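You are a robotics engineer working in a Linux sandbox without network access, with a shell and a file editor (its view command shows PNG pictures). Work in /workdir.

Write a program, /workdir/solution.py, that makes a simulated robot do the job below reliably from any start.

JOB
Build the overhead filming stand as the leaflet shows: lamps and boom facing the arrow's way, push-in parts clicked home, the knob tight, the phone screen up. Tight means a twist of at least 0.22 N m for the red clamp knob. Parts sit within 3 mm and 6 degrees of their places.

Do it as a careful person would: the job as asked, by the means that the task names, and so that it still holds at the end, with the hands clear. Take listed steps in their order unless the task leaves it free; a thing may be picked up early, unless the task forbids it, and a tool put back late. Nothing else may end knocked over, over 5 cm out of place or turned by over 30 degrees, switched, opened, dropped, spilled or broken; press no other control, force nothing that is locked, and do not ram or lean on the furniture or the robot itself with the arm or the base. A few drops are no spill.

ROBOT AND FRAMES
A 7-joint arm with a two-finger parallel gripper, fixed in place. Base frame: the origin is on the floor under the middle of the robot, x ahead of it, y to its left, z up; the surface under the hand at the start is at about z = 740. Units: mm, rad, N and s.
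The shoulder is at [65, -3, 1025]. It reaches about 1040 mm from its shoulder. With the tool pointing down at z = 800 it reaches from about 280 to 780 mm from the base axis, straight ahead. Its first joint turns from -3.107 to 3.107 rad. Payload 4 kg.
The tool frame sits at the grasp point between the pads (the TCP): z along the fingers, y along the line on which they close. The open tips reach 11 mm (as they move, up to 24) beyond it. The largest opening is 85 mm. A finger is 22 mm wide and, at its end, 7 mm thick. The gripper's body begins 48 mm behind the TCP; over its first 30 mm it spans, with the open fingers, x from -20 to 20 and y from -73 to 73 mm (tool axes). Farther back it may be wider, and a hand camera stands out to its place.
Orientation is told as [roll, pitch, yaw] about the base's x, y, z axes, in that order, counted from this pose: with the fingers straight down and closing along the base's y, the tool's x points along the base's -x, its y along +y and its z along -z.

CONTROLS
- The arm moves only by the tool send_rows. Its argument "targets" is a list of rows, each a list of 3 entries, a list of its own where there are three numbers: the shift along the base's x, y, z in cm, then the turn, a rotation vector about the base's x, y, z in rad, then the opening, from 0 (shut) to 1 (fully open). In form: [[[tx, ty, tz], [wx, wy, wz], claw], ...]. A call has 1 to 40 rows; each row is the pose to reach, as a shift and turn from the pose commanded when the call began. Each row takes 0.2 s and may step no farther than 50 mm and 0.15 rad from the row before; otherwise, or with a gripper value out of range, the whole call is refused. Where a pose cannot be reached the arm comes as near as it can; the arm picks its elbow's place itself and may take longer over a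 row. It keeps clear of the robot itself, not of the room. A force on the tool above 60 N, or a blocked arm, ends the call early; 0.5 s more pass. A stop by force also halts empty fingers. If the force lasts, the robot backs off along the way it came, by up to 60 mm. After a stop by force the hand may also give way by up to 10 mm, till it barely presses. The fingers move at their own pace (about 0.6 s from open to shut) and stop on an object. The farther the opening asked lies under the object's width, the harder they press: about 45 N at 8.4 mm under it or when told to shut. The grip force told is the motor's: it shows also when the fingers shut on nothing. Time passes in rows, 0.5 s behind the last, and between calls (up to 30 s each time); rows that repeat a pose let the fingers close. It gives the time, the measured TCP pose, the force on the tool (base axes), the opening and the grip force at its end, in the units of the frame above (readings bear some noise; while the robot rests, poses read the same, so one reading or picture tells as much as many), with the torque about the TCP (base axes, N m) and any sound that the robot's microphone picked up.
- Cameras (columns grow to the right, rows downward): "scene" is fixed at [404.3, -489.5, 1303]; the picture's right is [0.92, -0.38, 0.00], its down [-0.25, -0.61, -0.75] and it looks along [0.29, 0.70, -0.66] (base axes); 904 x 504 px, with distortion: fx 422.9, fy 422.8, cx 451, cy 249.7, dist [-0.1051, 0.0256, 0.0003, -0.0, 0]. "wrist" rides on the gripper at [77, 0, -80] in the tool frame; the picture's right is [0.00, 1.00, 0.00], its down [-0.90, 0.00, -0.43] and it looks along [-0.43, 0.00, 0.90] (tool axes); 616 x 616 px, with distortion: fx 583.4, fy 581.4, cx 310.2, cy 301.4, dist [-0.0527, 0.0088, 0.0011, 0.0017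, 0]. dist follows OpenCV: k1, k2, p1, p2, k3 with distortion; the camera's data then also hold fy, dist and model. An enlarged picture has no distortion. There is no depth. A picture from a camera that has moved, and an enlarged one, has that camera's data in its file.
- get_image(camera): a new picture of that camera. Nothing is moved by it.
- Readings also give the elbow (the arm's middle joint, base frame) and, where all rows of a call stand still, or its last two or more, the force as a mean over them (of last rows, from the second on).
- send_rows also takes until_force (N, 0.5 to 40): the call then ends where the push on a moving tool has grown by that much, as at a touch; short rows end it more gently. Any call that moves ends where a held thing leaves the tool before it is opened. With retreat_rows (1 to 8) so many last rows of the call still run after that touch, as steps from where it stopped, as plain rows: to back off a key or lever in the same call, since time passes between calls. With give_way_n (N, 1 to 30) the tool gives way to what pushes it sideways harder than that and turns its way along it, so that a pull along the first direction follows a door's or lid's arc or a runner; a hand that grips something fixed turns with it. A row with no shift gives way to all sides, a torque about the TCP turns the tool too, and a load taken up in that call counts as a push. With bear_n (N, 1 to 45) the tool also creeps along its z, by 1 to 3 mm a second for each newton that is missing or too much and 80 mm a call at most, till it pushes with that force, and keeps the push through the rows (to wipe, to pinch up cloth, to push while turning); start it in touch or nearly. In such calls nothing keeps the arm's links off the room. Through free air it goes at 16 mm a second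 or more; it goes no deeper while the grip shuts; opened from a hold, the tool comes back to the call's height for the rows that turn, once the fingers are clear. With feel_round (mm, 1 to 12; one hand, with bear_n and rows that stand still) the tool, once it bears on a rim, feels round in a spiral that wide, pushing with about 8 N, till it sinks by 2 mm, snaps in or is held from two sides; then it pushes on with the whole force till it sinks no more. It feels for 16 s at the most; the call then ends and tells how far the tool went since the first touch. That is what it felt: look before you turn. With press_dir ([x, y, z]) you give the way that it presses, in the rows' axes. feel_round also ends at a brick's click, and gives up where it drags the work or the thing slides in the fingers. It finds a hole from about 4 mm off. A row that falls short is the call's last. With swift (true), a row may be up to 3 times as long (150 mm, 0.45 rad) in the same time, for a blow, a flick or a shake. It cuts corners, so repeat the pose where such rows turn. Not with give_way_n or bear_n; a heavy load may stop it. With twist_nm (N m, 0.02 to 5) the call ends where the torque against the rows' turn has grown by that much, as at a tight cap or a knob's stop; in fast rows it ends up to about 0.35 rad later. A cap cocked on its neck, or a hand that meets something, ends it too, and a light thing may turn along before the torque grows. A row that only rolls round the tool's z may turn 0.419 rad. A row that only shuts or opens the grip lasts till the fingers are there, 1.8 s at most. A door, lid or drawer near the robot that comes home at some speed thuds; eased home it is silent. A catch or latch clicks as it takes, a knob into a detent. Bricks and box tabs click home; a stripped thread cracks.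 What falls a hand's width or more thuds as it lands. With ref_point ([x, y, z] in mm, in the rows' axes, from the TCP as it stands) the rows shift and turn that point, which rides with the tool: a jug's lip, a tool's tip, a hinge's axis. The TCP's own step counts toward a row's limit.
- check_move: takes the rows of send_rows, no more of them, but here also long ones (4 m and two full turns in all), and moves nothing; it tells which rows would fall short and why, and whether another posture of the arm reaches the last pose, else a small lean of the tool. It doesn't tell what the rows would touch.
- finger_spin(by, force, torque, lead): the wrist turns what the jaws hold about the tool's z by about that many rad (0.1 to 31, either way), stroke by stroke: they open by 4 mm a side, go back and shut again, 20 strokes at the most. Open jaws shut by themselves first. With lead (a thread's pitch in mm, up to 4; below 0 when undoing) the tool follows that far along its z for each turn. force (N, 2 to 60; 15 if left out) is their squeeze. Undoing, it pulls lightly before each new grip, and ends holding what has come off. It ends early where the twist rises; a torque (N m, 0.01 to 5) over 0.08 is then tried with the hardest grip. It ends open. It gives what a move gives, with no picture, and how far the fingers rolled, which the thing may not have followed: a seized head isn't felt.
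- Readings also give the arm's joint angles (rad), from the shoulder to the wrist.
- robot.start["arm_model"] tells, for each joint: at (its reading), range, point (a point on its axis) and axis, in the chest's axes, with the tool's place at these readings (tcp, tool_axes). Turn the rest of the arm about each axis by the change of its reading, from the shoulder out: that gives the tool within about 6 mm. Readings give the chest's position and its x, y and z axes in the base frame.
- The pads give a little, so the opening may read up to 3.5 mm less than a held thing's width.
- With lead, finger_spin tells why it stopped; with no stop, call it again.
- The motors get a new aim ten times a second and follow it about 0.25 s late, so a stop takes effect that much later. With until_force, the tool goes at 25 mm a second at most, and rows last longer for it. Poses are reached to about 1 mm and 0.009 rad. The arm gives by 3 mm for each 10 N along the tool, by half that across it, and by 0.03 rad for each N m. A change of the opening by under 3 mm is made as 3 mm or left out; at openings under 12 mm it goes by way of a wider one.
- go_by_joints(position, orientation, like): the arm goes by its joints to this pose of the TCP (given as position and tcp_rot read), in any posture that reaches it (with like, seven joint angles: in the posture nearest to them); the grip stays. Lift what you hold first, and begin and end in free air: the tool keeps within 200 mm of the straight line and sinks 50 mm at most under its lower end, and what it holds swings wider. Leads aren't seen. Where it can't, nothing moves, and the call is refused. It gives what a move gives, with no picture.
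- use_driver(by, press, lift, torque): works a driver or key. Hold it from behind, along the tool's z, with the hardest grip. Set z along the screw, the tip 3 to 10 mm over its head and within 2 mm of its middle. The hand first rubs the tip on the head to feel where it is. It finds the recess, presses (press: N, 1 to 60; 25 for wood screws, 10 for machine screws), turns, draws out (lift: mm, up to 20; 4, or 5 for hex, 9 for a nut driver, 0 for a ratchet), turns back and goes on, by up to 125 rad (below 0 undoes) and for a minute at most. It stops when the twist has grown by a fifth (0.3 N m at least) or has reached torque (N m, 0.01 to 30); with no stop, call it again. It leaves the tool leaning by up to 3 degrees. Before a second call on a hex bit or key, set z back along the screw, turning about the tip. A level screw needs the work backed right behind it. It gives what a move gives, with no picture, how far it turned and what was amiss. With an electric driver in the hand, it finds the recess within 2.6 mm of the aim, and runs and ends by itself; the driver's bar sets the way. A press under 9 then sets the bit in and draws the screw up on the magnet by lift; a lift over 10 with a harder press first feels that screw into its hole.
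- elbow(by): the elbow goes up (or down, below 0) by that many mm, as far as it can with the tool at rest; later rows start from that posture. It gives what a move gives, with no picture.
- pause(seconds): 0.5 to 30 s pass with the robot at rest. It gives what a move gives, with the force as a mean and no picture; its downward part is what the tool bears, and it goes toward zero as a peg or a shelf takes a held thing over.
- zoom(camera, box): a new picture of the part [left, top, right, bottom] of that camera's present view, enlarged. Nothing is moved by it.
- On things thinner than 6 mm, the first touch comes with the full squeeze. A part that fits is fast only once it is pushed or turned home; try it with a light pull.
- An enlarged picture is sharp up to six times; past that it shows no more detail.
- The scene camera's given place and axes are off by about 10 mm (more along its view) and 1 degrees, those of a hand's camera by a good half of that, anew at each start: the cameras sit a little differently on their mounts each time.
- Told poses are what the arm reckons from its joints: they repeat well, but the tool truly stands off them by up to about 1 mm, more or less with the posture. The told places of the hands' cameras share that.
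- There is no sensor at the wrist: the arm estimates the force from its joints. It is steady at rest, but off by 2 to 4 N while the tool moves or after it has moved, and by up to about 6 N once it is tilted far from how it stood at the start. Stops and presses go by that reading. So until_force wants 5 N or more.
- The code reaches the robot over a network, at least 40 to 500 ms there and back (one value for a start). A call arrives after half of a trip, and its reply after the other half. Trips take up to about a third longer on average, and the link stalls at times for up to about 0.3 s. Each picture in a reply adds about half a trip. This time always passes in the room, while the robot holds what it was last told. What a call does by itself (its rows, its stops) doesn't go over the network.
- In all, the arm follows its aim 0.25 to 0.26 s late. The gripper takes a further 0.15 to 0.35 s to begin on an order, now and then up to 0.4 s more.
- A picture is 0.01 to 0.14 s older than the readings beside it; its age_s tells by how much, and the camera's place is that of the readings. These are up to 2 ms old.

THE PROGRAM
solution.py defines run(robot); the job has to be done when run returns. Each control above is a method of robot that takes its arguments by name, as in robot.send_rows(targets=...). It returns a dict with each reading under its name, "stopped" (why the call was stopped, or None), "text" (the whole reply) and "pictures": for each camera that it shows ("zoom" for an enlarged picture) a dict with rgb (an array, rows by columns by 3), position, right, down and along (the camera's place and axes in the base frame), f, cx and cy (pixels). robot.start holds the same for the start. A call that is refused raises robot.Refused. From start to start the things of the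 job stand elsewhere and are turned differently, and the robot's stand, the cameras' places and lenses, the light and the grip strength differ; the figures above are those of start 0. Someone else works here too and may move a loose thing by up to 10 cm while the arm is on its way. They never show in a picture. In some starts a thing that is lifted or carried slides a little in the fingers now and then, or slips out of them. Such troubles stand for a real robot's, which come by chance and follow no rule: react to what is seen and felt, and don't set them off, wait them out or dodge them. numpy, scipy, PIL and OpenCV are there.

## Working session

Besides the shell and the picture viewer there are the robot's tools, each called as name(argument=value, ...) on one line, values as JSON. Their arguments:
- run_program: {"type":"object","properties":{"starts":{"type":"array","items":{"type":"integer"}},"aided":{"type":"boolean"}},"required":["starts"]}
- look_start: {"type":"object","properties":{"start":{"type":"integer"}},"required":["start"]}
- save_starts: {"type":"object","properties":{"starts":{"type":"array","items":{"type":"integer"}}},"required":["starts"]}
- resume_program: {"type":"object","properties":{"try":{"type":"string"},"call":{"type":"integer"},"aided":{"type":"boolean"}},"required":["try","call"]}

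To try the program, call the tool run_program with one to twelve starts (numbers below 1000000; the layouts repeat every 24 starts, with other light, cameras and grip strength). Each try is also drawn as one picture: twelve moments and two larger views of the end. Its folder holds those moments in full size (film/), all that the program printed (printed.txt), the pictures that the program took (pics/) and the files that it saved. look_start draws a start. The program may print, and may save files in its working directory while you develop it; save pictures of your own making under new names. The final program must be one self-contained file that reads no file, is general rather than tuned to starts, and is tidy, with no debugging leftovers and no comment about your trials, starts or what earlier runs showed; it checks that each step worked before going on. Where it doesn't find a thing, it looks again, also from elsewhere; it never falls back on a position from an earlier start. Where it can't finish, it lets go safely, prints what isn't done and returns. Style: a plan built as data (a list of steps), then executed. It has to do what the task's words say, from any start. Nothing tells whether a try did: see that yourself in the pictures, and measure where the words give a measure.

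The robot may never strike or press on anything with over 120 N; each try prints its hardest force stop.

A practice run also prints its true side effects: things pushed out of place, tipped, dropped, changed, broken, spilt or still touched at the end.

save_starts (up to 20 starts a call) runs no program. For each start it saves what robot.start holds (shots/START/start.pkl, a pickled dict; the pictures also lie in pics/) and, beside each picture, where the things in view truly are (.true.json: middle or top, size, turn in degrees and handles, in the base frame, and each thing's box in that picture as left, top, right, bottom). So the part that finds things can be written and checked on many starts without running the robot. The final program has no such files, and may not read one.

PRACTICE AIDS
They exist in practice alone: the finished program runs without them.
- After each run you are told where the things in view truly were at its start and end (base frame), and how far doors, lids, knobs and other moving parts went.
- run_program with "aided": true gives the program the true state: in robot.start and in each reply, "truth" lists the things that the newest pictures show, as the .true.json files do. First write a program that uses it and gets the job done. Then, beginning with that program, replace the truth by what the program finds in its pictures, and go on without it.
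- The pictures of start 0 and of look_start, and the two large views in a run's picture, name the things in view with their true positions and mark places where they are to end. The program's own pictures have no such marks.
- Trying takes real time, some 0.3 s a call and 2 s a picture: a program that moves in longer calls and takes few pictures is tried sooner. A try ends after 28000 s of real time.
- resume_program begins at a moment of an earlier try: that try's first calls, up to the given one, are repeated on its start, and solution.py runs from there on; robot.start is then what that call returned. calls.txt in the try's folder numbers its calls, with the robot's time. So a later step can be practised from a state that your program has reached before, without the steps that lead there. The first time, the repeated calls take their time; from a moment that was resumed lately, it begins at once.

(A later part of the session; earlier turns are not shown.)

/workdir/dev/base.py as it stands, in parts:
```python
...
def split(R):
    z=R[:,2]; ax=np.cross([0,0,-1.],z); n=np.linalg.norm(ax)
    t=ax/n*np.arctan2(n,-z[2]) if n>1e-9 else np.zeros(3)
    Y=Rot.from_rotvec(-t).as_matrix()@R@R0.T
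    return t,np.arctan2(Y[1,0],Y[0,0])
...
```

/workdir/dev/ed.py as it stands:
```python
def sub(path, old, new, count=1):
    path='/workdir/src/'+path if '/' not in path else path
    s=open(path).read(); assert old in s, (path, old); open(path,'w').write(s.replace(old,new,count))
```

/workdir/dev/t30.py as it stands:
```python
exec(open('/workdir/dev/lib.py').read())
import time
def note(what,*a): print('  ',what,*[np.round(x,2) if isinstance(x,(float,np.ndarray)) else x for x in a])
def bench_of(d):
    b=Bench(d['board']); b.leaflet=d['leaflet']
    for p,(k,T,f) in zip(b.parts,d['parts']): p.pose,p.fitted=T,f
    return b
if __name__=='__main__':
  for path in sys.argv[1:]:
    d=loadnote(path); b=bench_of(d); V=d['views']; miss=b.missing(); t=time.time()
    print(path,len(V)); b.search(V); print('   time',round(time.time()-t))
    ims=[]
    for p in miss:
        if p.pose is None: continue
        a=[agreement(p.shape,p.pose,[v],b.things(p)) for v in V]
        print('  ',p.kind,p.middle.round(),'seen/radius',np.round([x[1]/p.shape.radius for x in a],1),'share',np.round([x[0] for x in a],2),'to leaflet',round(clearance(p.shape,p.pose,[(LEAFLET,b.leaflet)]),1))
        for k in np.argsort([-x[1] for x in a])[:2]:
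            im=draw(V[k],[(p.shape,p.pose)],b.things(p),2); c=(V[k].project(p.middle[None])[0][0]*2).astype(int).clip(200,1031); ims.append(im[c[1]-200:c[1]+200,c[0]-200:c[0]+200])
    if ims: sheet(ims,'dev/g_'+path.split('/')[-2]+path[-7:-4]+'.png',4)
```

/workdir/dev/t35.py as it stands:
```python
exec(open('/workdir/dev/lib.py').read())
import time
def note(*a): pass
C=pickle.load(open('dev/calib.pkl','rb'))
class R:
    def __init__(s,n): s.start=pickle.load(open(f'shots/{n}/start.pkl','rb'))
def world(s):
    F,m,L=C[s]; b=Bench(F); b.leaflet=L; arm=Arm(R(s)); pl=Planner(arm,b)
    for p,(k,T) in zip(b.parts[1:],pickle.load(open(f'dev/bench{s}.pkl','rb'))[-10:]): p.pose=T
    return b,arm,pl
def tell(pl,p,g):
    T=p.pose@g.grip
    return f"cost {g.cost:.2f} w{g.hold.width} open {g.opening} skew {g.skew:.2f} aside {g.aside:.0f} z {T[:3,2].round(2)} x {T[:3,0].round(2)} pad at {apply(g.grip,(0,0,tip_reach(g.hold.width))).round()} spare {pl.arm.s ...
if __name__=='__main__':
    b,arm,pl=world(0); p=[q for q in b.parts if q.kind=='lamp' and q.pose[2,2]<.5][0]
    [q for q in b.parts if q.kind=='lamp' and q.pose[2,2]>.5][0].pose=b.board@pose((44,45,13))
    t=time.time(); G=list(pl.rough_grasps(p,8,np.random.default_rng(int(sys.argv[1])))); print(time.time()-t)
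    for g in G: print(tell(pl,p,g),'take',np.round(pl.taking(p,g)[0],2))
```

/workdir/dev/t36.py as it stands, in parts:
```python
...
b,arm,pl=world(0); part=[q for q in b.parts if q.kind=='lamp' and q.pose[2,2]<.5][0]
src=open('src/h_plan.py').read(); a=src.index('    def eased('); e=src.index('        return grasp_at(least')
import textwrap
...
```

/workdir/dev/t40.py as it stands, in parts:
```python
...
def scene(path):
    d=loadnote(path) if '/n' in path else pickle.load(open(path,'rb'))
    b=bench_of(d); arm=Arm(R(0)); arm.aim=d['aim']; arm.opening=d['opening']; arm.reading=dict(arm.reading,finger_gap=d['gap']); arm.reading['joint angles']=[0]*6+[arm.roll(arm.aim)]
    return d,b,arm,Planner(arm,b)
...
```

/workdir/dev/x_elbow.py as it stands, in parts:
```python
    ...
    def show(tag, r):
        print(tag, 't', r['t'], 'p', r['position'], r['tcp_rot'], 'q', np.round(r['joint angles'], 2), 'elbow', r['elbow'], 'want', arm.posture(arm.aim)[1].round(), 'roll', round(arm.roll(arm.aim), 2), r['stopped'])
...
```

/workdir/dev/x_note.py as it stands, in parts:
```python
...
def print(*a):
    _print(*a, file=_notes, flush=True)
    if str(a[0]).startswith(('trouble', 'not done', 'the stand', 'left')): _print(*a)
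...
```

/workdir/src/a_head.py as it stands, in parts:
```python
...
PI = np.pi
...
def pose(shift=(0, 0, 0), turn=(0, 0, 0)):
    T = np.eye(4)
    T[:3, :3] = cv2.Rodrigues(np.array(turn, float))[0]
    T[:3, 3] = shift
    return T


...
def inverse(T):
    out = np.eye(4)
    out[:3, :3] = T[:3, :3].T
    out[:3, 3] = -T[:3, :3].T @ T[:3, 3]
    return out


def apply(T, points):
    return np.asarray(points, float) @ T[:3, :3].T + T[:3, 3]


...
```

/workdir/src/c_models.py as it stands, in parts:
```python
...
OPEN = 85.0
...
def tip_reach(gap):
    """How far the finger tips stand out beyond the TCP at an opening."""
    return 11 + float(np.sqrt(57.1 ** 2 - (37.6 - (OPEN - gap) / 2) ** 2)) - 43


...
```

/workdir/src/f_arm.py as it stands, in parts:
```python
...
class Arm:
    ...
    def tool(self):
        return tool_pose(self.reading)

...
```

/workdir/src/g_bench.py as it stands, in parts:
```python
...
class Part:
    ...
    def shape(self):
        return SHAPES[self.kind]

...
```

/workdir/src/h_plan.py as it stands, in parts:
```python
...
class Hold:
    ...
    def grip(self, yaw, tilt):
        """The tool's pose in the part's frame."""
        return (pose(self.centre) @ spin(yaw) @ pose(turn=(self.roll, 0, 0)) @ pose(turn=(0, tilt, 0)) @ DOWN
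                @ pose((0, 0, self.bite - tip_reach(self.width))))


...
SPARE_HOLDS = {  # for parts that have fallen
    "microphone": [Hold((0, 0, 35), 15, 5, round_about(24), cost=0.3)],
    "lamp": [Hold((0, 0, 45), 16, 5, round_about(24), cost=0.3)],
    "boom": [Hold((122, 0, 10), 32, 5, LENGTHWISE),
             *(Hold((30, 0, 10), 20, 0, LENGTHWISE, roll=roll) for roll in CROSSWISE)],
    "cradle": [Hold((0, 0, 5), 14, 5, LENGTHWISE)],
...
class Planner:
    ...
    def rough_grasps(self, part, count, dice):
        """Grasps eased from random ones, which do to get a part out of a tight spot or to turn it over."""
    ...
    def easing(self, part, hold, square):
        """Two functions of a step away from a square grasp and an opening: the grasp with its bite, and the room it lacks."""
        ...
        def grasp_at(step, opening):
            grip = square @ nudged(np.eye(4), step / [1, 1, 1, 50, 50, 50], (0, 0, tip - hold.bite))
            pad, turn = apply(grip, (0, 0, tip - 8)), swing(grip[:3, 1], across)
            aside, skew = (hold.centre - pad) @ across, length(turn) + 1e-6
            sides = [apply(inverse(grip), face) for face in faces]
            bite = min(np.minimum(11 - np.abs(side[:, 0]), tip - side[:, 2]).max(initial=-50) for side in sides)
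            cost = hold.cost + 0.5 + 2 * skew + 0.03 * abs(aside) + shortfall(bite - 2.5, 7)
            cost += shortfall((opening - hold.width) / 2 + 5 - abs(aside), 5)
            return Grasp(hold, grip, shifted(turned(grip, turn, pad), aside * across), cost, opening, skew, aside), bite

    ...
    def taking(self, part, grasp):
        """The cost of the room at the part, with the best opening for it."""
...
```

```bash
cd /workdir; cat > dev/e60.py <<'EOF'
exec(open('dev/ed.py').read())
sub('c_models.py', "return 11 + float(np.sqrt(57.1 ** 2 - (37.6 - (OPEN - gap) / 2) ** 2)) - 43", "return 11 + np.sqrt(57.1 ** 2 - (37.6 - (OPEN - gap) / 2) ** 2) - 43")
sub('h_plan.py', "            bite = min(np.minimum(11 - np.abs(side[:, 0]), tip - side[:, 2]).max(initial=-50) for side in sides)\n",
"            bite = min(np.minimum(11 - np.abs(x), tip_reach(np.minimum(2 * np.abs(y), opening)) - z).max(initial=-50)\n                       for x, y, z in sides)\n")
sub('h_plan.py', "sides = [apply(inverse(grip), face) for face in faces]", "sides = [apply(inverse(grip), face).T for face in faces]")
EOF
python3 dev/e60.py
cat > dev/t51.py <<'EOF'
exec(open('/workdir/dev/t40.py').read().split("if __name__=='__main__':\n    d,b")[0])
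exec(open('/workdir/dev/t35.py').read().split("if __name__")[0].split("import time")[1]); import time
d,b,arm,pl=scene('runs/031_start24/n029.pkl'); p=b.parts[d['index']]; p.pose=d['T']
print(show(p.pose),show(b.leaflet))
def bites(g):
    across=np.array([0,1,0]) if g.hold.width==36 else None
    out=[]
    if across is None: return ''
    for side in (1,-1):
        f=p.shape.skin[np.abs(p.shape.skin[:,1]-side*18)<.7]; x,y,z=apply(inverse(g.grip),f).T
        o=np.minimum(11-np.abs(x),tip_reach(np.minimum(2*np.abs(y),g.opening))-z); out.append((round(o.max(),1),int((o>0).sum())))
    return out
t=time.time(); G=list(pl.rough_grasps(p,10,np.random.default_rng(int(sys.argv[1])))); print(time.time()-t)
for g in G: print(tell(pl,p,g),'take',np.round(pl.taking(p,g)[0],2),bites(g))
EOF
export OMP_NUM_THREADS=1; (timeout 300 python3 dev/t51.py 1 > /tmp/a.txt &  timeout 300 python3 dev/t51.py 2 > /tmp/b.txt; wait); cat /tmp/a.txt /tmp/b.txt
```

```text
[987.79 282.26 751.32] rpy [ -4.39 -89.05   3.98] [769.5   53.81 743.84] rpy [ 60.04   0.09 -90.01]
30.169244050979614
cost 2.52 w36 open 48 skew 0.40 aside 7 z [ 0.79 -0.39 -0.47] x [ 0.51 -0.01  0.86] pad at [ 9.  4. 74.] spare -2 take inf [(np.float64(8.8), 30), (np.float64(2.7), 3)]
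cost inf w36 open 62 skew 0.38 aside 11 z [ 0.79 -0.37 -0.48] x [ 0.52 -0.01  0.86] pad at [ 8.  8. 71.] spare -1 take inf [(np.float64(9.2), 31), (np.float64(2.5), 3)]
cost inf w36 open 85 skew 0.37 aside 15 z [ 0.8  -0.37 -0.47] x [ 0.5  -0.    0.87] pad at [ 9. 12. 68.] spare -2 take inf [(np.float64(8.6), 29), (np.float64(0.8), 1)]
cost inf w36 open 48 skew 0.50 aside 5 z [ 0.78 -0.41 -0.47] x [ 0.4  -0.26  0.88] pad at [ 6.  2. 80.] spare -2 take inf [(np.float64(9.6), 29), (np.float64(0.5), 1)]
cost inf w36 open 62 skew 0.44 aside 10 z [ 0.78 -0.38 -0.49] x [ 0.45 -0.21  0.87] pad at [ 5.  7. 74.] spare -1 take inf [(np.float64(10.6), 38), (np.float64(2.1), 3)]
cost inf w36 open 85 skew 0.40 aside 17 z [ 0.8  -0.34 -0.49] x [ 0.45 -0.2   0.87] pad at [ 3. 15. 66.] spare -1 take inf [(np.float64(10.5), 46), (np.float64(1.9), 3)]
cost inf w16 open 28 skew 0.05 aside -14 z [ 0.77 -0.21 -0.6 ] x [-0.63 -0.17 -0.76] pad at [12. 17. 39.] spare -3 take inf 
cost inf w16 open 42 skew 0.07 aside -19 z [ 0.77 -0.16 -0.62] x [-0.64 -0.13 -0.76] pad at [11. 23. 35.] spare -2 take inf 
cost inf w16 open 66 skew 0.12 aside -21 z [ 0.76 -0.15 -0.64] x [-0.65 -0.08 -0.76] pad at [ 9. 24. 37.] spare -2 take inf 
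cost inf w36 open 48 skew 0.37 aside -16 z [ 0.69 -0.29 -0.66] x [-0.63  0.22 -0.75] pad at [ 4. 14. 83.] spare -2 take inf [(np.float64(9.9), 24), (np.float64(-2.5), 0)]
cost inf w36 open 62 skew 0.33 aside -20 z [ 0.69 -0.26 -0.67] x [-0.64  0.21 -0.74] pad at [ 4. 18. 78.] spare -1 take inf [(np.float64(10.1), 30), (np.float64(-1.4), 0)]
cost inf w36 open 85 skew 0.30 aside -22 z [ 0.71 -0.26 -0.66] x [-0.64  0.14 -0.75] pad at [ 3. 20. 74.] spare -3 take inf [(np.float64(10.9), 35), (np.float64(-5.0), 0)]
cost inf w36 open 48 skew 0.45 aside 11 z [ 0.78 -0.35 -0.52] x [0.62 0.26 0.74] pad at [ 9.  8. 69.] spare -1 take inf [(np.float64(9.3), 35), (np.float64(-1.9), 0)]
cost inf w36 open 62 skew 0.45 aside 11 z [ 0.78 -0.35 -0.52] x [0.61 0.26 0.74] pad at [ 9.  8. 68.] spare -1 take inf [(np.float64(9.4), 35), (np.float64(-2.0), 0)]
cost inf w36 open 85 skew 0.41 aside 17 z [ 0.78 -0.35 -0.52] x [0.61 0.2  0.77] pad at [ 8. 15. 72.] spare -2 take inf [(np.float64(8.8), 29), (np.float64(-3.6), 0)]
cost inf w16 open 28 skew 0.28 aside 9 z [ 0.83 -0.27 -0.49] x [0.53 0.09 0.84] pad at [ 7.  7. 33.] spare -2 take inf 
cost inf w16 open 42 skew 0.27 aside 10 z [ 0.84 -0.26 -0.48] x [0.51 0.07 0.86] pad at [ 9.  8. 31.] spare -1 take 3.87 
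cost inf w16 open 66 skew 0.24 aside 12 z [ 0.82 -0.25 -0.51] x [0.53 0.01 0.85] pad at [ 6. 10. 33.] spare -1 take 3.92 
cost 2.49 w36 open 48 skew 0.42 aside -4 z [ 0.73 -0.37 -0.57] x [-0.54  0.2  -0.82] pad at [-13.   1.  77.] spare -5 take inf [(np.float64(11.0), 55), (np.float64(6.2), 16)]
cost 2.88 w36 open 62 skew 0.42 aside -8 z [ 0.73 -0.34 -0.59] x [-0.54  0.23 -0.81] pad at [-12.   5.  77.] spare -3 take inf [(np.float64(10.7), 57), (np.float64(4.5), 11)]
cost 3.37 w36 open 85 skew 0.45 aside -10 z [ 0.74 -0.34 -0.58] x [-0.51  0.28 -0.81] pad at [-12.   7.  77.] spare -4 take inf [(np.float64(10.8), 55), (np.float64(3.0), 5)]
cost inf w16 open 28 skew 0.17 aside 4 z [ 0.85 -0.28 -0.45] x [0.52 0.29 0.8 ] pad at [11.  6. 31.] spare -2 take inf 
cost inf w16 open 42 skew 0.17 aside 4 z [ 0.85 -0.28 -0.45] x [0.52 0.29 0.8 ] pad at [11.  6. 31.] spare -2 take inf 
cost inf w16 open 66 skew 0.17 aside 4 z [ 0.85 -0.28 -0.45] x [0.52 0.29 0.8 ] pad at [11.  6. 31.] spare -2 take inf 
cost 0.81 w36 open 48 skew 0.15 aside -0 z [ 0.83 -0.15 -0.53] x [ 0.53 -0.02  0.85] pad at [-5. -2. 66.] spare 52 take inf [(np.float64(10.9), 70), (np.float64(10.9), 62)]
cost 0.81 w36 open 62 skew 0.15 aside -0 z [ 0.83 -0.15 -0.53] x [ 0.53 -0.02  0.85] pad at [-5. -2. 66.] spare 52 take inf [(np.float64(10.9), 70), (np.float64(11.0), 62)]
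cost 0.81 w36 open 85 skew 0.15 aside -0 z [ 0.83 -0.15 -0.53] x [ 0.53 -0.02  0.85] pad at [-5. -2. 66.] spare 52 take inf [(np.float64(10.9), 70), (np.float64(11.0), 62)]
cost inf w36 open 48 skew 0.60 aside 10 z [ 0.77 -0.37 -0.52] x [0.64 0.42 0.64] pad at [ 8.  7. 77.] spare -1 take inf [(np.float64(10.3), 38), (np.float64(-3.3), 0)]
cost inf w36 open 62 skew 0.56 aside 11 z [ 0.75 -0.37 -0.54] x [0.66 0.39 0.65] pad at [10.  8. 80.] spare -1 take inf [(np.float64(9.6), 29), (np.float64(-4.2), 0)]
cost inf w36 open 85 skew 0.51 aside 12 z [ 0.75 -0.37 -0.55] x [0.65 0.32 0.68] pad at [ 7.  9. 80.] spare -2 take inf [(np.float64(10.2), 31), (np.float64(-2.9), 0)]
[987.79 282.26 751.32] rpy [ -4.39 -89.05   3.98] [769.5   53.81 743.84] rpy [ 60.04   0.09 -90.01]
29.8699369430542
cost inf w36 open 48 skew 0.44 aside 11 z [ 0.77 -0.38 -0.52] x [ 0.48 -0.2   0.85] pad at [ 2.  8. 80.] spare -1 take inf [(np.float64(10.9), 41), (np.float64(0.5), 1)]
cost inf w36 open 62 skew 0.42 aside 12 z [ 0.77 -0.36 -0.53] x [ 0.49 -0.21  0.85] pad at [-0.  9. 76.] spare -1 take inf [(np.float64(10.8), 52), (np.float64(2.1), 3)]
cost inf w36 open 85 skew 0.39 aside 17 z [ 0.78 -0.34 -0.52] x [ 0.49 -0.18  0.85] pad at [-1. 15. 71.] spare -2 take inf [(np.float64(10.9), 59), (np.float64(1.0), 1)]
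cost inf w16 open 28 skew 0.27 aside 7 z [ 0.83 -0.28 -0.48] x [ 0.5  -0.    0.87] pad at [ 8.  5. 33.] spare -2 take inf 
cost inf w16 open 42 skew 0.25 aside 12 z [ 0.82 -0.25 -0.52] x [0.53 0.   0.85] pad at [ 6. 10. 34.] spare -1 take inf 
cost inf w16 open 66 skew 0.24 aside 12 z [ 0.82 -0.25 -0.52] x [0.53 0.   0.85] pad at [ 6. 10. 34.] spare -1 take inf 
cost 1.70 w16 open 28 skew 0.24 aside -5 z [ 0.86 -0.23 -0.45] x [-0.51 -0.42 -0.75] pad at [-2.  4. 39.] spare 17 take inf 
cost 1.89 w16 open 42 skew 0.21 aside -7 z [ 0.86 -0.24 -0.45] x [-0.51 -0.39 -0.77] pad at [-0.  6. 37.] spare 12 take inf 
cost 1.89 w16 open 66 skew 0.21 aside -7 z [ 0.86 -0.24 -0.45] x [-0.51 -0.39 -0.77] pad at [-0.  6. 37.] spare 12 take inf 
cost inf w36 open 48 skew 0.30 aside -15 z [ 0.71 -0.3  -0.64] x [-0.65  0.06 -0.76] pad at [11. 13. 75.] spare -2 take inf [(np.float64(5.1), 12), (np.float64(-0.8), 0)]
cost inf w36 open 62 skew 0.27 aside -19 z [ 0.72 -0.27 -0.64] x [-0.66  0.05 -0.75] pad at [11. 17. 71.] spare -1 take inf [(np.float64(4.7), 12), (np.float64(-0.8), 0)]
cost inf w36 open 85 skew 0.26 aside -22 z [ 0.73 -0.26 -0.63] x [-0.64  0.05 -0.77] pad at [10. 20. 66.] spare -3 take inf [(np.float64(6.0), 15), (np.float64(-3.0), 0)]
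cost inf w16 open 28 skew 0.27 aside -13 z [ 0.77 -0.22 -0.59] x [-0.57  0.16 -0.8 ] pad at [13. 11. 39.] spare -3 take inf 
cost inf w16 open 42 skew 0.26 aside -16 z [ 0.76 -0.21 -0.61] x [-0.59  0.17 -0.79] pad at [11. 14. 40.] spare -3 take inf 
cost inf w16 open 66 skew 0.14 aside -30 z [ 0.74 -0.15 -0.65] x [-0.66  0.01 -0.75] pad at [10. 28. 46.] spare -0 take inf 
cost inf w16 open 28 skew 0.14 aside 6 z [ 0.85 -0.27 -0.46] x [0.52 0.22 0.82] pad at [10.  8. 30.] spare -2 take inf 
cost inf w16 open 42 skew 0.12 aside 10 z [ 0.83 -0.24 -0.51] x [0.55 0.15 0.82] pad at [ 6. 12. 32.] spare -1 take 3.91 
cost inf w16 open 66 skew 0.17 aside 11 z [ 0.82 -0.24 -0.52] x [0.55 0.08 0.83] pad at [ 4. 12. 32.] spare -1 take 3.62 
cost 0.77 w36 open 48 skew 0.11 aside 1 z [ 0.67 -0.12 -0.74] x [0.74 0.01 0.67] pad at [-9.  1. 67.] spare 13 take inf [(np.float64(10.9), 67), (np.float64(10.6), 64)]
cost 0.84 w36 open 62 skew 0.13 aside 3 z [ 0.67 -0.13 -0.73] x [ 0.73 -0.01  0.68] pad at [-10.   2.  63.] spare 10 take inf [(np.float64(10.8), 65), (np.float64(11.0), 63)]
cost 0.88 w36 open 85 skew 0.14 aside 4 z [ 0.65 -0.14 -0.75] x [0.76 0.03 0.65] pad at [-9.  3. 61.] spare -0 take inf [(np.float64(11.0), 59), (np.float64(10.9), 53)]
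cost inf w16 open 28 skew 0.13 aside -12 z [ 0.76 -0.21 -0.62] x [-0.65 -0.31 -0.69] pad at [ 7. 14. 43.] spare -3 take inf 
cost inf w16 open 42 skew 0.15 aside -15 z [ 0.76 -0.2  -0.61] x [-0.64 -0.34 -0.69] pad at [ 7. 17. 40.] spare -3 take inf 
cost inf w16 open 66 skew 0.22 aside -16 z [ 0.77 -0.19 -0.61] x [-0.63 -0.4  -0.67] pad at [ 7. 18. 39.] spare -2 take inf 
cost 0.78 w36 open 48 skew 0.10 aside 3 z [ 0.73 -0.1  -0.67] x [0.68 0.03 0.74] pad at [-9.  2. 66.] spare 34 take inf [(np.float64(10.5), 69), (np.float64(10.9), 65)]
cost 0.86 w36 open 62 skew 0.08 aside 6 z [ 0.74 -0.08 -0.67] x [0.67 0.03 0.74] pad at [-8.  6. 64.] spare 34 take inf [(np.float64(10.9), 66), (np.float64(10.7), 62)]
cost 0.99 w36 open 85 skew 0.09 aside 10 z [ 0.76 -0.1  -0.65] x [ 0.65 -0.    0.76] pad at [-9. 10. 55.] spare 27 take inf [(np.float64(10.9), 54), (np.float64(10.9), 54)]
cost 0.91 w36 open 48 skew 0.16 aside 3 z [ 0.59 -0.09 -0.8 ] x [ 0.79 -0.14  0.6 ] pad at [-8.  2. 69.] spare -3 take inf [(np.float64(11.0), 62), (np.float64(10.8), 61)]
cost 2.30 w36 open 62 skew 0.29 aside 11 z [ 0.81 -0.29 -0.51] x [0.54 0.03 0.84] pad at [ 5.  9. 45.] spare -1 take inf [(np.float64(4.1), 5), (np.float64(2.9), 4)]
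cost inf w36 open 85 skew 0.30 aside 19 z [ 0.83 -0.3  -0.47] x [ 0.49 -0.02  0.87] pad at [10. 16. 50.] spare -1 take inf [(np.float64(2.9), 4), (np.float64(-0.1), 0)]
```

```bash
cd /workdir; cat > dev/t52.py <<'EOF'
exec(open('/workdir/dev/t40.py').read().split("if __name__=='__main__':\n    d,b")[0])
exec(open('/workdir/dev/t35.py').read().split("if __name__")[0].split("import time")[1]); import time
d,b,arm,pl=scene('runs/031_start24/n029.pkl'); p=b.parts[d['index']]; p.pose=d['T']
hold=SPARE_HOLDS['lamp'][0]; dice=np.random.default_rng(int(sys.argv[1]))
n=0
while n<7:
    square=hold.grip(dice.choice(hold.yaws),dice.uniform(-PI,PI)); tool=p.pose@square
    if not(tool[2,2]<-.4 and abs(tool[2,1])<.3 and tool[0,2]>.6): continue
    n+=1
    grasp_at,lacks=pl.easing(p,hold,square); step=dice.normal(0,(4,4,4,8,4,4))*.5
    for opening in (28,42,66):
        r=least_squares(lambda more: lacks(step+more,opening),np.zeros(6),x_scale=4.0,max_nfev=100,ftol=0.0005); step=step+r.x
        g,bite=grasp_at(step,opening); print(tell(pl,p,g),'take',np.round(pl.taking(p,g)[0],2),'bite',round(bite,1),'res',round(r.cost,2),{k:round(float(v),1) for k,v in enumerate(r.fun) if v>.3})
EOF
export OMP_NUM_THREADS=1; (timeout 300 python3 dev/t52.py 1 > /tmp/a.txt &  timeout 300 python3 dev/t52.py 2 > /tmp/b.txt; wait); cat /tmp/a.txt /tmp/b.txt
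```

```text
cost inf w16 open 28 skew 0.34 aside -6 z [ 0.58  0.42 -0.7 ] x [0.75 0.06 0.66] pad at [ 2. -5. 40.] spare 23 take inf bite 2.0 res 12938.87 {0: 4.6, 4: 1.7, 5: 12.7, 6: 1.2, 10: 6.9, 11: 59.9, 13: 11.0, 14: 67.0, 16: 33.4, 17: 85.5, 19: 28.4, 20: 62.3, 22: 6.6, 23: 65.5, 24: 0.3, 26: 0.6}
cost inf w16 open 42 skew 0.34 aside -6 z [ 0.58  0.42 -0.7 ] x [0.75 0.06 0.66] pad at [ 2. -5. 40.] spare 23 take inf bite 2.0 res 12874.57 {0: 4.6, 4: 1.7, 5: 5.9, 10: 6.9, 11: 59.9, 13: 11.0, 14: 67.0, 16: 33.4, 17: 85.5, 19: 28.4, 20: 62.3, 22: 6.5, 23: 65.5, 24: 0.3, 26: 0.6}
cost inf w16 open 66 skew 0.34 aside -6 z [ 0.58  0.42 -0.7 ] x [0.75 0.06 0.66] pad at [ 2. -5. 40.] spare 23 take inf bite 2.0 res 12858.41 {0: 4.6, 4: 1.7, 5: 1.6, 10: 6.9, 11: 59.9, 13: 11.0, 14: 67.0, 16: 33.4, 17: 85.5, 19: 28.4, 20: 62.3, 22: 6.5, 23: 65.5, 24: 0.3, 26: 0.6}
cost inf w16 open 28 skew 0.51 aside 8 z [ 0.85 -0.24 -0.46] x [0.52 0.42 0.74] pad at [ 7.  6. 20.] spare -1 take inf bite -1.7 res 188.29 {0: 13.8, 4: 7.1, 5: 3.5, 9: 3.2, 10: 6.8, 16: 5.8, 19: 5.8, 24: 0.5, 26: 0.8}
cost inf w16 open 42 skew 0.49 aside 8 z [ 0.85 -0.24 -0.47] x [0.53 0.41 0.75] pad at [ 7.  6. 20.] spare -2 take inf bite -1.7 res 238.16 {0: 13.8, 4: 6.7, 9: 3.4, 10: 11.6, 16: 6.9, 19: 6.9, 24: 0.5, 26: 0.8}
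cost inf w16 open 66 skew 0.49 aside 8 z [ 0.85 -0.24 -0.47] x [0.53 0.4  0.75] pad at [ 7.  6. 20.] spare -2 take inf bite -1.7 res 353.27 {0: 13.8, 4: 6.2, 9: 4.2, 10: 19.3, 16: 6.6, 19: 6.6, 24: 0.5, 26: 0.8}
cost 1.63 w16 open 28 skew 0.23 aside -1 z [ 0.8   0.36 -0.48] x [ 0.58 -0.24  0.78] pad at [ 1.  1. 45.] spare 83 take inf bite 5.4 res 15630.2 {4: 16.3, 5: 16.0, 6: 10.9, 10: 21.9, 11: 59.9, 13: 21.9, 14: 90.6, 16: 48.1, 17: 62.9, 19: 17.4, 20: 45.0, 22: 35.5, 23: 89.5, 26: 0.3}
cost 1.68 w16 open 42 skew 0.21 aside -0 z [ 0.74  0.36 -0.57] x [ 0.66 -0.21  0.72] pad at [ 2.  1. 40.] spare 64 take inf bite 4.7 res 14737.28 {4: 11.7, 5: 2.3, 6: 0.7, 10: 18.9, 11: 54.6, 13: 18.9, 14: 84.1, 16: 46.1, 17: 76.2, 19: 33.4, 20: 46.5, 22: 32.5, 23: 79.3, 26: 0.4}
cost 1.68 w16 open 66 skew 0.21 aside -0 z [ 0.74  0.36 -0.57] x [ 0.66 -0.21  0.72] pad at [ 2.  1. 40.] spare 64 take inf bite 4.7 res 14785.94 {4: 11.7, 10: 21.5, 11: 54.6, 13: 18.9, 14: 84.1, 16: 46.1, 17: 76.2, 19: 33.4, 20: 46.4, 22: 32.5, 23: 79.3, 26: 0.4}
cost inf w16 open 28 skew 0.24 aside 8 z [ 0.81 -0.24 -0.54] x [0.59 0.41 0.7 ] pad at [ 6.  9. 33.] spare -2 take inf bite -0.7 res 174.54 {0: 11.2, 4: 7.0, 5: 3.4, 9: 3.9, 10: 7.4, 13: 6.2, 16: 5.2, 19: 5.2, 26: 0.7}
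cost inf w16 open 42 skew 0.17 aside 7 z [ 0.81 -0.24 -0.53] x [0.58 0.35 0.74] pad at [ 6.  8. 33.] spare -2 take inf bite 0.3 res 194.18 {0: 8.8, 4: 7.0, 9: 3.3, 10: 11.2, 13: 6.5, 16: 6.4, 19: 6.5, 22: 0.4, 26: 0.7}
cost inf w16 open 66 skew 0.16 aside 16 z [ 0.8  -0.2  -0.57] x [0.59 0.06 0.81] pad at [ 4. 18. 34.] spare -1 take 3.58 bite 1.7 res 29.53 {0: 5.3, 4: 5.1, 5: 0.6, 6: 0.4, 9: 1.3, 13: 0.8, 16: 0.7, 19: 1.0, 26: 0.6}
cost 0.86 w16 open 28 skew 0.01 aside 1 z [ 0.89 -0.12 -0.45] x [-0.47 -0.22 -0.86] pad at [-0. -1. 41.] spare 46 take inf bite 9.1 res 5717.09 {4: 19.2, 5: 19.3, 6: 18.4, 7: 14.0, 10: 40.9, 11: 0.7, 13: 39.0, 14: 5.0, 16: 47.6, 17: 43.8, 19: 34.1, 20: 22.6, 22: 32.0, 23: 7.2}
cost inf w16 open 42 skew 0.06 aside -0 z [ 0.75 -0.23 -0.63] x [-0.67 -0.21 -0.72] pad at [ 7.  2. 41.] spare -5 take inf bite 0.7 res 1161.63 {0: 7.6, 4: 6.0, 9: 10.8, 10: 13.4, 13: 22.0, 14: 11.2, 16: 28.3, 17: 11.2, 19: 15.9, 20: 6.3, 21: 6.6, 22: 7.2, 23: 2.1, 26: 0.6}
cost inf w16 open 66 skew 0.20 aside -11 z [ 0.76 -0.22 -0.61] x [-0.64 -0.38 -0.67] pad at [ 7. 13. 43.] spare -3 take inf bite -3.2 res 369.24 {0: 17.4, 4: 5.4, 9: 6.6, 10: 10.9, 13: 7.2, 16: 7.2, 19: 4.7, 21: 1.9, 22: 10.6, 23: 0.4, 26: 0.9}
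cost 1.64 w16 open 28 skew 0.25 aside -4 z [ 0.77  0.37 -0.52] x [ 0.6  -0.13  0.79] pad at [-1. -2. 37.] spare 70 take inf bite 6.2 res 13956.48 {4: 13.2, 5: 14.2, 6: 14.1, 10: 18.6, 11: 47.7, 13: 6.5, 14: 83.0, 16: 46.7, 17: 80.6, 19: 32.2, 20: 47.6, 22: 18.7, 23: 73.9}
cost 2.33 w16 open 42 skew 0.30 aside -6 z [ 0.76  0.42 -0.49] x [ 0.59 -0.16  0.79] pad at [ 2. -4. 37.] spare 71 take inf bite 3.4 res 12779.85 {0: 1.0, 4: 11.1, 5: 5.6, 6: 5.0, 10: 17.7, 11: 48.7, 13: 10.9, 14: 76.0, 16: 39.1, 17: 85.2, 19: 21.6, 20: 53.0, 22: 6.9, 23: 68.6, 26: 0.5}
cost 2.33 w16 open 66 skew 0.30 aside -6 z [ 0.76  0.42 -0.49] x [ 0.59 -0.16  0.79] pad at [ 2. -4. 37.] spare 71 take inf bite 3.4 res 12843.3 {0: 1.0, 4: 11.0, 5: 0.3, 10: 22.5, 11: 48.6, 13: 10.9, 14: 75.9, 16: 39.2, 17: 85.2, 19: 21.7, 20: 52.9, 22: 6.9, 23: 68.6, 26: 0.5}
cost 1.38 w16 open 28 skew 0.24 aside -1 z [ 0.68  0.4  -0.62] x [-0.71  0.13 -0.7 ] pad at [-2.  3. 43.] spare 52 take inf bite 7.5 res 14842.48 {4: 12.8, 5: 14.1, 6: 9.7, 10: 35.0, 11: 45.0, 13: 14.5, 14: 81.6, 16: 48.7, 17: 79.6, 19: 34.3, 20: 53.7, 22: 29.0, 23: 74.1}
cost 1.38 w16 open 42 skew 0.24 aside -1 z [ 0.68  0.4  -0.62] x [-0.71  0.13 -0.7 ] pad at [-2.  3. 43.] spare 52 take inf bite 7.5 res 14754.27 {4: 12.8, 5: 10.6, 6: 2.9, 10: 35.0, 11: 45.0, 13: 14.5, 14: 81.6, 16: 48.7, 17: 79.5, 19: 34.3, 20: 53.7, 22: 29.0, 23: 74.1}
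cost 1.38 w16 open 66 skew 0.24 aside -1 z [ 0.68  0.4  -0.62] x [-0.71  0.13 -0.7 ] pad at [-2.  3. 43.] spare 52 take inf bite 7.5 res 14693.25 {4: 12.8, 10: 35.0, 11: 45.0, 13: 14.5, 14: 81.6, 16: 48.7, 17: 79.5, 19: 34.3, 20: 53.7, 22: 29.0, 23: 74.1}
cost inf w16 open 28 skew 0.24 aside -10 z [ 0.77 -0.24 -0.59] x [-0.63 -0.41 -0.66] pad at [10. 13. 44.] spare -3 take inf bite -4.7 res 390.17 {0: 21.1, 3: 0.7, 4: 3.2, 5: 3.1, 9: 6.1, 10: 7.0, 13: 6.6, 16: 5.1, 21: 1.1, 22: 12.4, 26: 1.0}
cost inf w16 open 42 skew 0.23 aside -10 z [ 0.77 -0.24 -0.59] x [-0.63 -0.4  -0.66] pad at [10. 13. 44.] spare -3 take inf bite -4.7 res 382.98 {0: 21.2, 4: 3.1, 9: 6.0, 10: 6.8, 13: 6.7, 16: 5.2, 21: 1.0, 22: 12.3, 26: 1.0}
cost inf w16 open 66 skew 0.23 aside -10 z [ 0.77 -0.24 -0.6 ] x [-0.63 -0.4  -0.66] pad at [10. 13. 44.] spare -3 take inf bite -4.7 res 404.38 {0: 21.2, 4: 3.1, 9: 6.0, 10: 6.7, 13: 6.7, 16: 5.2, 19: 6.7, 21: 1.0, 22: 12.2, 26: 1.0}
cost 1.82 w16 open 28 skew 0.02 aside 3 z [ 0.87 -0.15 -0.47] x [0.5  0.22 0.84] pad at [ 6.  5. 40.] spare 36 take inf bite 2.9 res 2057.57 {0: 2.2, 4: 12.0, 5: 7.0, 6: 6.4, 10: 9.8, 13: 17.5, 14: 11.5, 16: 46.0, 17: 29.3, 19: 14.5, 20: 10.6, 22: 6.9, 23: 0.3, 26: 0.5}
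cost 1.82 w16 open 42 skew 0.02 aside 3 z [ 0.87 -0.15 -0.47] x [0.5  0.22 0.84] pad at [ 6.  5. 40.] spare 36 take inf bite 2.9 res 2023.93 {0: 2.2, 4: 12.0, 5: 3.7, 6: 3.1, 10: 9.8, 13: 17.5, 14: 11.5, 16: 46.0, 17: 29.3, 19: 14.5, 20: 10.6, 22: 6.9, 23: 0.3, 26: 0.5}
cost 1.82 w16 open 66 skew 0.02 aside 3 z [ 0.87 -0.15 -0.47] x [0.5  0.22 0.84] pad at [ 6.  5. 40.] spare 36 take inf bite 2.9 res 2012.25 {0: 2.2, 4: 12.0, 10: 9.8, 13: 17.5, 14: 11.5, 16: 46.0, 17: 29.3, 19: 14.5, 20: 10.6, 22: 6.9, 23: 0.3, 26: 0.5}
cost inf w16 open 28 skew 0.20 aside -15 z [ 0.77 -0.2  -0.61] x [-0.61  0.04 -0.79] pad at [13. 14. 38.] spare -3 take inf bite -3.9 res 649.3 {0: 19.2, 3: 13.0, 5: 11.2, 9: 5.9, 10: 12.0, 13: 9.7, 16: 9.7, 19: 7.2, 21: 1.6, 22: 14.4, 23: 0.5, 26: 1.0}
cost inf w16 open 42 skew 0.18 aside -19 z [ 0.77 -0.18 -0.61] x [-0.61  0.06 -0.79] pad at [13. 18. 36.] spare -3 take inf bite -4.0 res 429.54 {0: 19.6, 3: 5.2, 5: 7.8, 9: 5.8, 10: 9.2, 13: 7.3, 16: 7.3, 19: 6.3, 21: 1.7, 22: 10.9, 26: 1.0}
cost inf w16 open 66 skew 0.15 aside -30 z [ 0.74 -0.13 -0.66] x [-0.66  0.1  -0.75] pad at [ 6. 29. 43.] spare -1 take inf bite 2.0 res 147.44 {0: 4.5, 3: 2.9, 4: 6.2, 5: 14.5, 9: 1.8, 10: 1.6, 13: 0.7, 16: 0.6, 19: 0.7, 21: 0.3, 22: 3.0, 26: 0.6}
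cost inf w16 open 28 skew 0.29 aside 8 z [ 0.83 -0.28 -0.49] x [0.53 0.1  0.84] pad at [ 6.  6. 35.] spare -1 take inf bite 0.0 res 177.7 {0: 9.4, 4: 9.5, 5: 8.0, 6: 2.6, 9: 3.1, 10: 3.0, 13: 3.5, 16: 3.5, 19: 3.1, 22: 7.3, 26: 0.7}
cost inf w16 open 42 skew 0.27 aside 12 z [ 0.82 -0.25 -0.51] x [0.54 0.1  0.83] pad at [ 5. 10. 34.] spare -1 take inf bite 0.3 res 113.97 {0: 8.6, 4: 10.5, 5: 2.6, 6: 2.0, 9: 1.8, 10: 2.0, 13: 0.8, 16: 1.9, 19: 1.2, 22: 4.4, 26: 0.7}
cost inf w16 open 66 skew 0.23 aside 15 z [ 0.81 -0.23 -0.54] x [0.56 0.04 0.83] pad at [ 5. 13. 33.] spare -1 take 3.78 bite 0.9 res 77.17 {0: 7.3, 4: 9.5, 5: 0.8, 6: 0.4, 9: 2.3, 13: 1.2, 16: 1.2, 19: 1.2, 22: 0.7, 26: 0.6}
cost 1.27 w16 open 28 skew 0.13 aside -2 z [ 0.59  0.32 -0.74] x [ 0.81 -0.13  0.58] pad at [-2. -0. 41.] spare 17 take inf bite 6.7 res 14907.5 {4: 8.1, 5: 3.8, 6: 3.4, 10: 23.4, 11: 49.1, 13: 23.4, 14: 77.0, 16: 28.4, 17: 86.1, 19: 52.4, 20: 58.9, 22: 36.2, 23: 67.5}
cost 1.27 w16 open 42 skew 0.13 aside -2 z [ 0.59  0.32 -0.75] x [ 0.81 -0.13  0.58] pad at [-2. -0. 41.] spare 17 take inf bite 6.7 res 14892.8 {4: 8.1, 5: 1.5, 6: 0.5, 10: 23.5, 11: 49.1, 13: 23.5, 14: 77.0, 16: 28.3, 17: 86.0, 19: 52.3, 20: 58.9, 22: 36.3, 23: 67.5}
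cost 1.24 w16 open 66 skew 0.12 aside -2 z [ 0.6   0.32 -0.73] x [ 0.8  -0.17  0.58] pad at [-4. -0. 38.] spare 18 take inf bite 7.1 res 14165.38 {4: 6.6, 10: 25.2, 11: 53.1, 13: 21.9, 14: 69.2, 16: 25.1, 17: 85.1, 19: 52.5, 20: 62.2, 22: 34.3, 23: 62.5}
cost 1.47 w16 open 28 skew 0.26 aside -4 z [ 0.83  0.37 -0.43] x [ 0.52 -0.22  0.82] pad at [-3. -1. 39.] spare 84 take inf bite 8.1 res 15073.17 {4: 19.0, 5: 24.3, 6: 18.9, 7: 5.6, 10: 41.8, 11: 45.6, 13: 22.5, 14: 82.9, 16: 47.7, 17: 77.6, 19: 29.8, 20: 49.2, 22: 21.8, 23: 74.3}
cost 1.47 w16 open 42 skew 0.26 aside -4 z [ 0.83  0.37 -0.43] x [ 0.52 -0.22  0.82] pad at [-3. -1. 39.] spare 84 take inf bite 8.1 res 14959.09 {4: 19.0, 5: 20.0, 6: 18.8, 7: 0.5, 10: 41.7, 11: 45.6, 13: 22.5, 14: 82.9, 16: 47.7, 17: 77.6, 19: 29.8, 20: 49.2, 22: 21.8, 23: 74.3}
cost 1.47 w16 open 66 skew 0.26 aside -4 z [ 0.83  0.37 -0.43] x [ 0.52 -0.22  0.82] pad at [-3. -1. 39.] spare 84 take inf bite 8.1 res 14583.69 {4: 19.0, 5: 0.8, 6: 0.6, 10: 41.7, 11: 45.6, 13: 22.5, 14: 82.9, 16: 47.7, 17: 77.6, 19: 29.8, 20: 49.2, 22: 21.8, 23: 74.3}
cost inf w16 open 28 skew 0.50 aside 8 z [ 0.84 -0.28 -0.47] x [0.55 0.39 0.74] pad at [ 8.  5. 34.] spare -2 take inf bite -1.9 res 173.36 {0: 14.3, 4: 6.8, 5: 0.4, 6: 0.4, 9: 4.1, 10: 3.8, 13: 1.8, 16: 4.3, 19: 1.2, 22: 6.5, 24: 0.5, 26: 0.8}
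cost inf w16 open 42 skew 0.50 aside 8 z [ 0.84 -0.28 -0.47] x [0.55 0.39 0.74] pad at [ 8.  5. 34.] spare -2 take inf bite -1.9 res 218.68 {0: 14.3, 4: 6.7, 9: 3.9, 10: 10.3, 13: 1.8, 16: 4.4, 19: 1.3, 22: 6.4, 24: 0.5, 26: 0.8}
cost inf w16 open 66 skew 0.42 aside 8 z [ 0.82 -0.27 -0.5 ] x [0.57 0.31 0.76] pad at [ 8.  5. 36.] spare -2 take inf bite -2.3 res 256.67 {0: 15.1, 4: 3.4, 9: 3.5, 10: 10.2, 13: 5.8, 16: 5.8, 19: 3.8, 22: 8.6, 23: 0.4, 24: 0.4, 26: 0.9}
```

```bash
cd /workdir; sed -i 's/for opening in (28,42,66):/for opening in (85,):/; s/while n<7/while n<10/; s/and tool\[0,2\]>.6/and tool[0,2]>.6 and tool[1,2]<.1/' dev/t52.py
export OMP_NUM_THREADS=1; (timeout 300 python3 dev/t52.py 1 > /tmp/a.txt &  timeout 300 python3 dev/t52.py 2 > /tmp/b.txt; wait); cat /tmp/a.txt /tmp/b.txt | cut -c1-330
```

```text
cost 1.19 w16 open 85 skew 0.16 aside 2 z [ 0.81 -0.17 -0.56] x [ 0.57 -0.02  0.82] pad at [-6.  1. 34.] spare 15 take inf bite 10.6 res 3400.29 {4: 18.3, 10: 8.2, 13: 4.1, 16: 42.9, 17: 37.4, 19: 41.8, 20: 37.4, 22: 0.6}
cost 1.74 w16 open 85 skew 0.07 aside -2 z [ 0.84 -0.19 -0.52] x [0.54 0.17 0.82] pad at [ 5. -1. 39.] spare 24 take inf bite 3.5 res 2569.05 {0: 0.8, 4: 12.2, 10: 0.6, 13: 14.7, 14: 13.6, 16: 46.1, 17: 43.8, 19: 17.6, 20: 13.5, 22: 6.6, 26: 0.5}
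cost 0.87 w16 open 85 skew 0.01 aside 2 z [ 0.88 -0.12 -0.46] x [-0.47 -0.23 -0.85] pad at [-0. -2. 41.] spare 46 take inf bite 9.1 res 5425.29 {4: 19.4, 10: 41.1, 11: 1.6, 13: 40.5, 14: 6.9, 16: 48.8, 17: 48.8, 19: 28.6, 20: 23.5, 22: 28.1, 23: 12.9}
cost inf w16 open 85 skew 0.24 aside -3 z [ 0.75 -0.13 -0.65] x [-0.63  0.2  -0.75] pad at [ 6.  2. 43.] spare 13 take inf bite 1.6 res 2738.81 {0: 5.4, 4: 7.4, 10: 7.9, 13: 21.4, 14: 18.5, 16: 46.7, 17: 40.9, 19: 17.7, 20: 12.6, 22: 12.0, 23: 7.6, 26: 0.6}
cost 1.37 w16 open 85 skew 0.23 aside -4 z [ 0.92 -0.09 -0.38] x [-0.37  0.1  -0.92] pad at [-2.  3. 38.] spare 53 take inf bite 10.4 res 5969.1 {4: 21.1, 10: 41.7, 11: 7.2, 13: 40.1, 14: 0.7, 16: 44.8, 17: 38.6, 19: 40.3, 20: 37.7, 22: 39.1, 23: 5.5}
cost 1.13 w16 open 85 skew 0.03 aside -1 z [ 0.83 -0.17 -0.54] x [0.56 0.19 0.8 ] pad at [ 3. -0. 41.] spare 27 take inf bite 6.1 res 2622.02 {4: 13.5, 10: 6.4, 13: 15.6, 14: 12.9, 16: 46.3, 17: 43.5, 19: 18.1, 20: 14.4, 22: 6.3}
cost 1.11 w16 open 85 skew 0.09 aside -4 z [ 0.73 -0.1  -0.67] x [-0.68 -0.16 -0.72] pad at [-6.  3. 42.] spare 13 take inf bite 8.9 res 4045.42 {4: 15.3, 10: 29.4, 13: 14.3, 16: 41.7, 17: 34.1, 19: 43.0, 20: 42.0, 22: 16.9, 23: 0.6}
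cost inf w16 open 85 skew 0.25 aside -4 z [ 0.85 -0.31 -0.42] x [0.51 0.38 0.77] pad at [13. -2. 27.] spare -5 take inf bite -1.5 res 920.22 {0: 13.2, 4: 7.0, 9: 11.8, 10: 18.3, 13: 18.5, 14: 5.6, 16: 22.8, 17: 5.6, 19: 12.7, 20: 5.9, 21: 1.0, 22: 4.0, 26: 0.8}
cost inf w16 open 85 skew 0.07 aside -5 z [ 0.77 -0.24 -0.59] x [-0.64 -0.2  -0.75] pad at [ 8.  7. 37.] spare -7 take inf bite -0.8 res 1794.72 {0: 11.4, 4: 0.6, 9: 15.9, 10: 26.5, 13: 19.8, 14: 14.8, 16: 33.3, 17: 16.1, 19: 16.9, 20: 9.3, 21: 10.7, 22: 6.6, 23: 0.5, 26: 0.8}
cost inf w16 open 85 skew 0.23 aside -21 z [ 0.77 -0.18 -0.61] x [-0.62 -0.41 -0.67] pad at [ 5. 23. 37.] spare -3 take inf bite -5.8 res 694.5 {0: 24.1, 9: 7.5, 10: 16.3, 13: 9.9, 14: 0.4, 16: 13.9, 17: 0.4, 19: 13.2, 20: 0.4, 21: 2.4, 22: 3.4, 26: 1.1}
cost inf w16 open 85 skew 0.14 aside -0 z [ 0.73 -0.16 -0.67] x [-0.68 -0.05 -0.73] pad at [ 4.  2. 44.] spare 5 take inf bite 2.4 res 2944.87 {0: 3.6, 4: 12.0, 10: 7.2, 13: 17.9, 14: 16.4, 16: 46.9, 17: 45.5, 19: 22.1, 20: 16.9, 22: 6.7, 23: 2.2, 26: 0.5}
cost inf w16 open 85 skew 0.24 aside 5 z [ 0.84 -0.12 -0.53] x [ 0.53 -0.02  0.85] pad at [ 7.  7. 39.] spare 34 take inf bite 0.4 res 2470.45 {0: 8.4, 4: 8.0, 10: 0.6, 13: 14.8, 14: 10.9, 16: 46.5, 17: 41.8, 19: 18.0, 20: 14.5, 22: 4.9, 26: 0.7}
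cost 2.24 w16 open 85 skew 0.22 aside -11 z [ 0.72 -0.09 -0.69] x [-0.66  0.21 -0.72] pad at [ 3. 10. 32.] spare -0 take inf bite 3.8 res 3199.74 {0: 0.6, 4: 0.6, 9: 0.7, 10: 0.7, 13: 5.6, 16: 40.5, 17: 36.5, 19: 44.1, 20: 38.0, 22: 1.3, 26: 0.4}
cost 1.22 w16 open 85 skew 0.21 aside -0 z [ 0.81 -0.18 -0.56] x [ 0.55 -0.12  0.83] pad at [-9. -1. 47.] spare 26 take inf bite 10.4 res 3087.8 {4: 18.3, 10: 12.1, 13: 16.4, 14: 16.6, 16: 49.6, 17: 45.7, 19: 18.9, 20: 14.0, 22: 6.8, 23: 0.5}
cost inf w16 open 85 skew 0.17 aside 15 z [ 0.81 -0.06 -0.59] x [0.59 0.15 0.8 ] pad at [12. 15. 42.] spare 34 take inf bite -4.4 res 2766.16 {0: 20.6, 10: 0.6, 13: 19.6, 14: 12.1, 16: 48.7, 17: 40.9, 19: 17.2, 20: 13.5, 22: 6.7, 23: 0.4, 26: 1.0}
cost inf w16 open 85 skew 0.23 aside 4 z [ 0.71 -0.16 -0.68] x [0.7  0.17 0.69] pad at [ 3.  2. 48.] spare 3 take inf bite 2.1 res 2864.26 {0: 4.3, 4: 15.0, 13: 19.5, 14: 14.6, 16: 47.9, 17: 41.5, 19: 21.5, 20: 17.9, 22: 8.8, 23: 4.8, 26: 0.6}
cost 1.10 w16 open 85 skew 0.05 aside -2 z [ 0.83 -0.17 -0.53] x [-0.56 -0.26 -0.79] pad at [-1.  2. 40.] spare 24 take inf bite 7.0 res 4457.04 {4: 15.6, 10: 40.1, 13: 41.6, 14: 5.9, 16: 47.9, 17: 41.0, 19: 25.0, 20: 21.2, 22: 16.0}
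cost 1.03 w16 open 85 skew 0.05 aside -4 z [ 0.8  -0.11 -0.59] x [-0.6  -0.19 -0.78] pad at [-4.  4. 41.] spare 27 take inf bite 9.3 res 4708.49 {4: 16.3, 10: 40.4, 13: 30.0, 16: 50.4, 17: 38.6, 19: 36.0, 20: 33.2, 22: 13.6, 23: 0.4}
cost 2.18 w16 open 85 skew 0.11 aside 6 z [ 0.68 -0.11 -0.72] x [0.72 0.25 0.65] pad at [ 2.  7. 45.] spare -2 take inf bite 2.5 res 3341.41 {0: 3.1, 4: 10.7, 9: 4.5, 10: 0.9, 13: 6.2, 14: 2.7, 16: 46.4, 17: 39.3, 19: 36.7, 20: 37.7, 21: 3.0, 22: 3.5, 26: 0.5}
cost 1.38 w16 open 85 skew 0.12 aside 6 z [ 0.84 -0.13 -0.53] x [0.54 0.02 0.84] pad at [ 1.  6. 43.] spare 35 take inf bite 7.0 res 2743.24 {4: 16.5, 10: 1.4, 13: 15.8, 14: 13.4, 16: 46.3, 17: 46.2, 19: 16.6, 20: 13.4, 22: 6.9}
```

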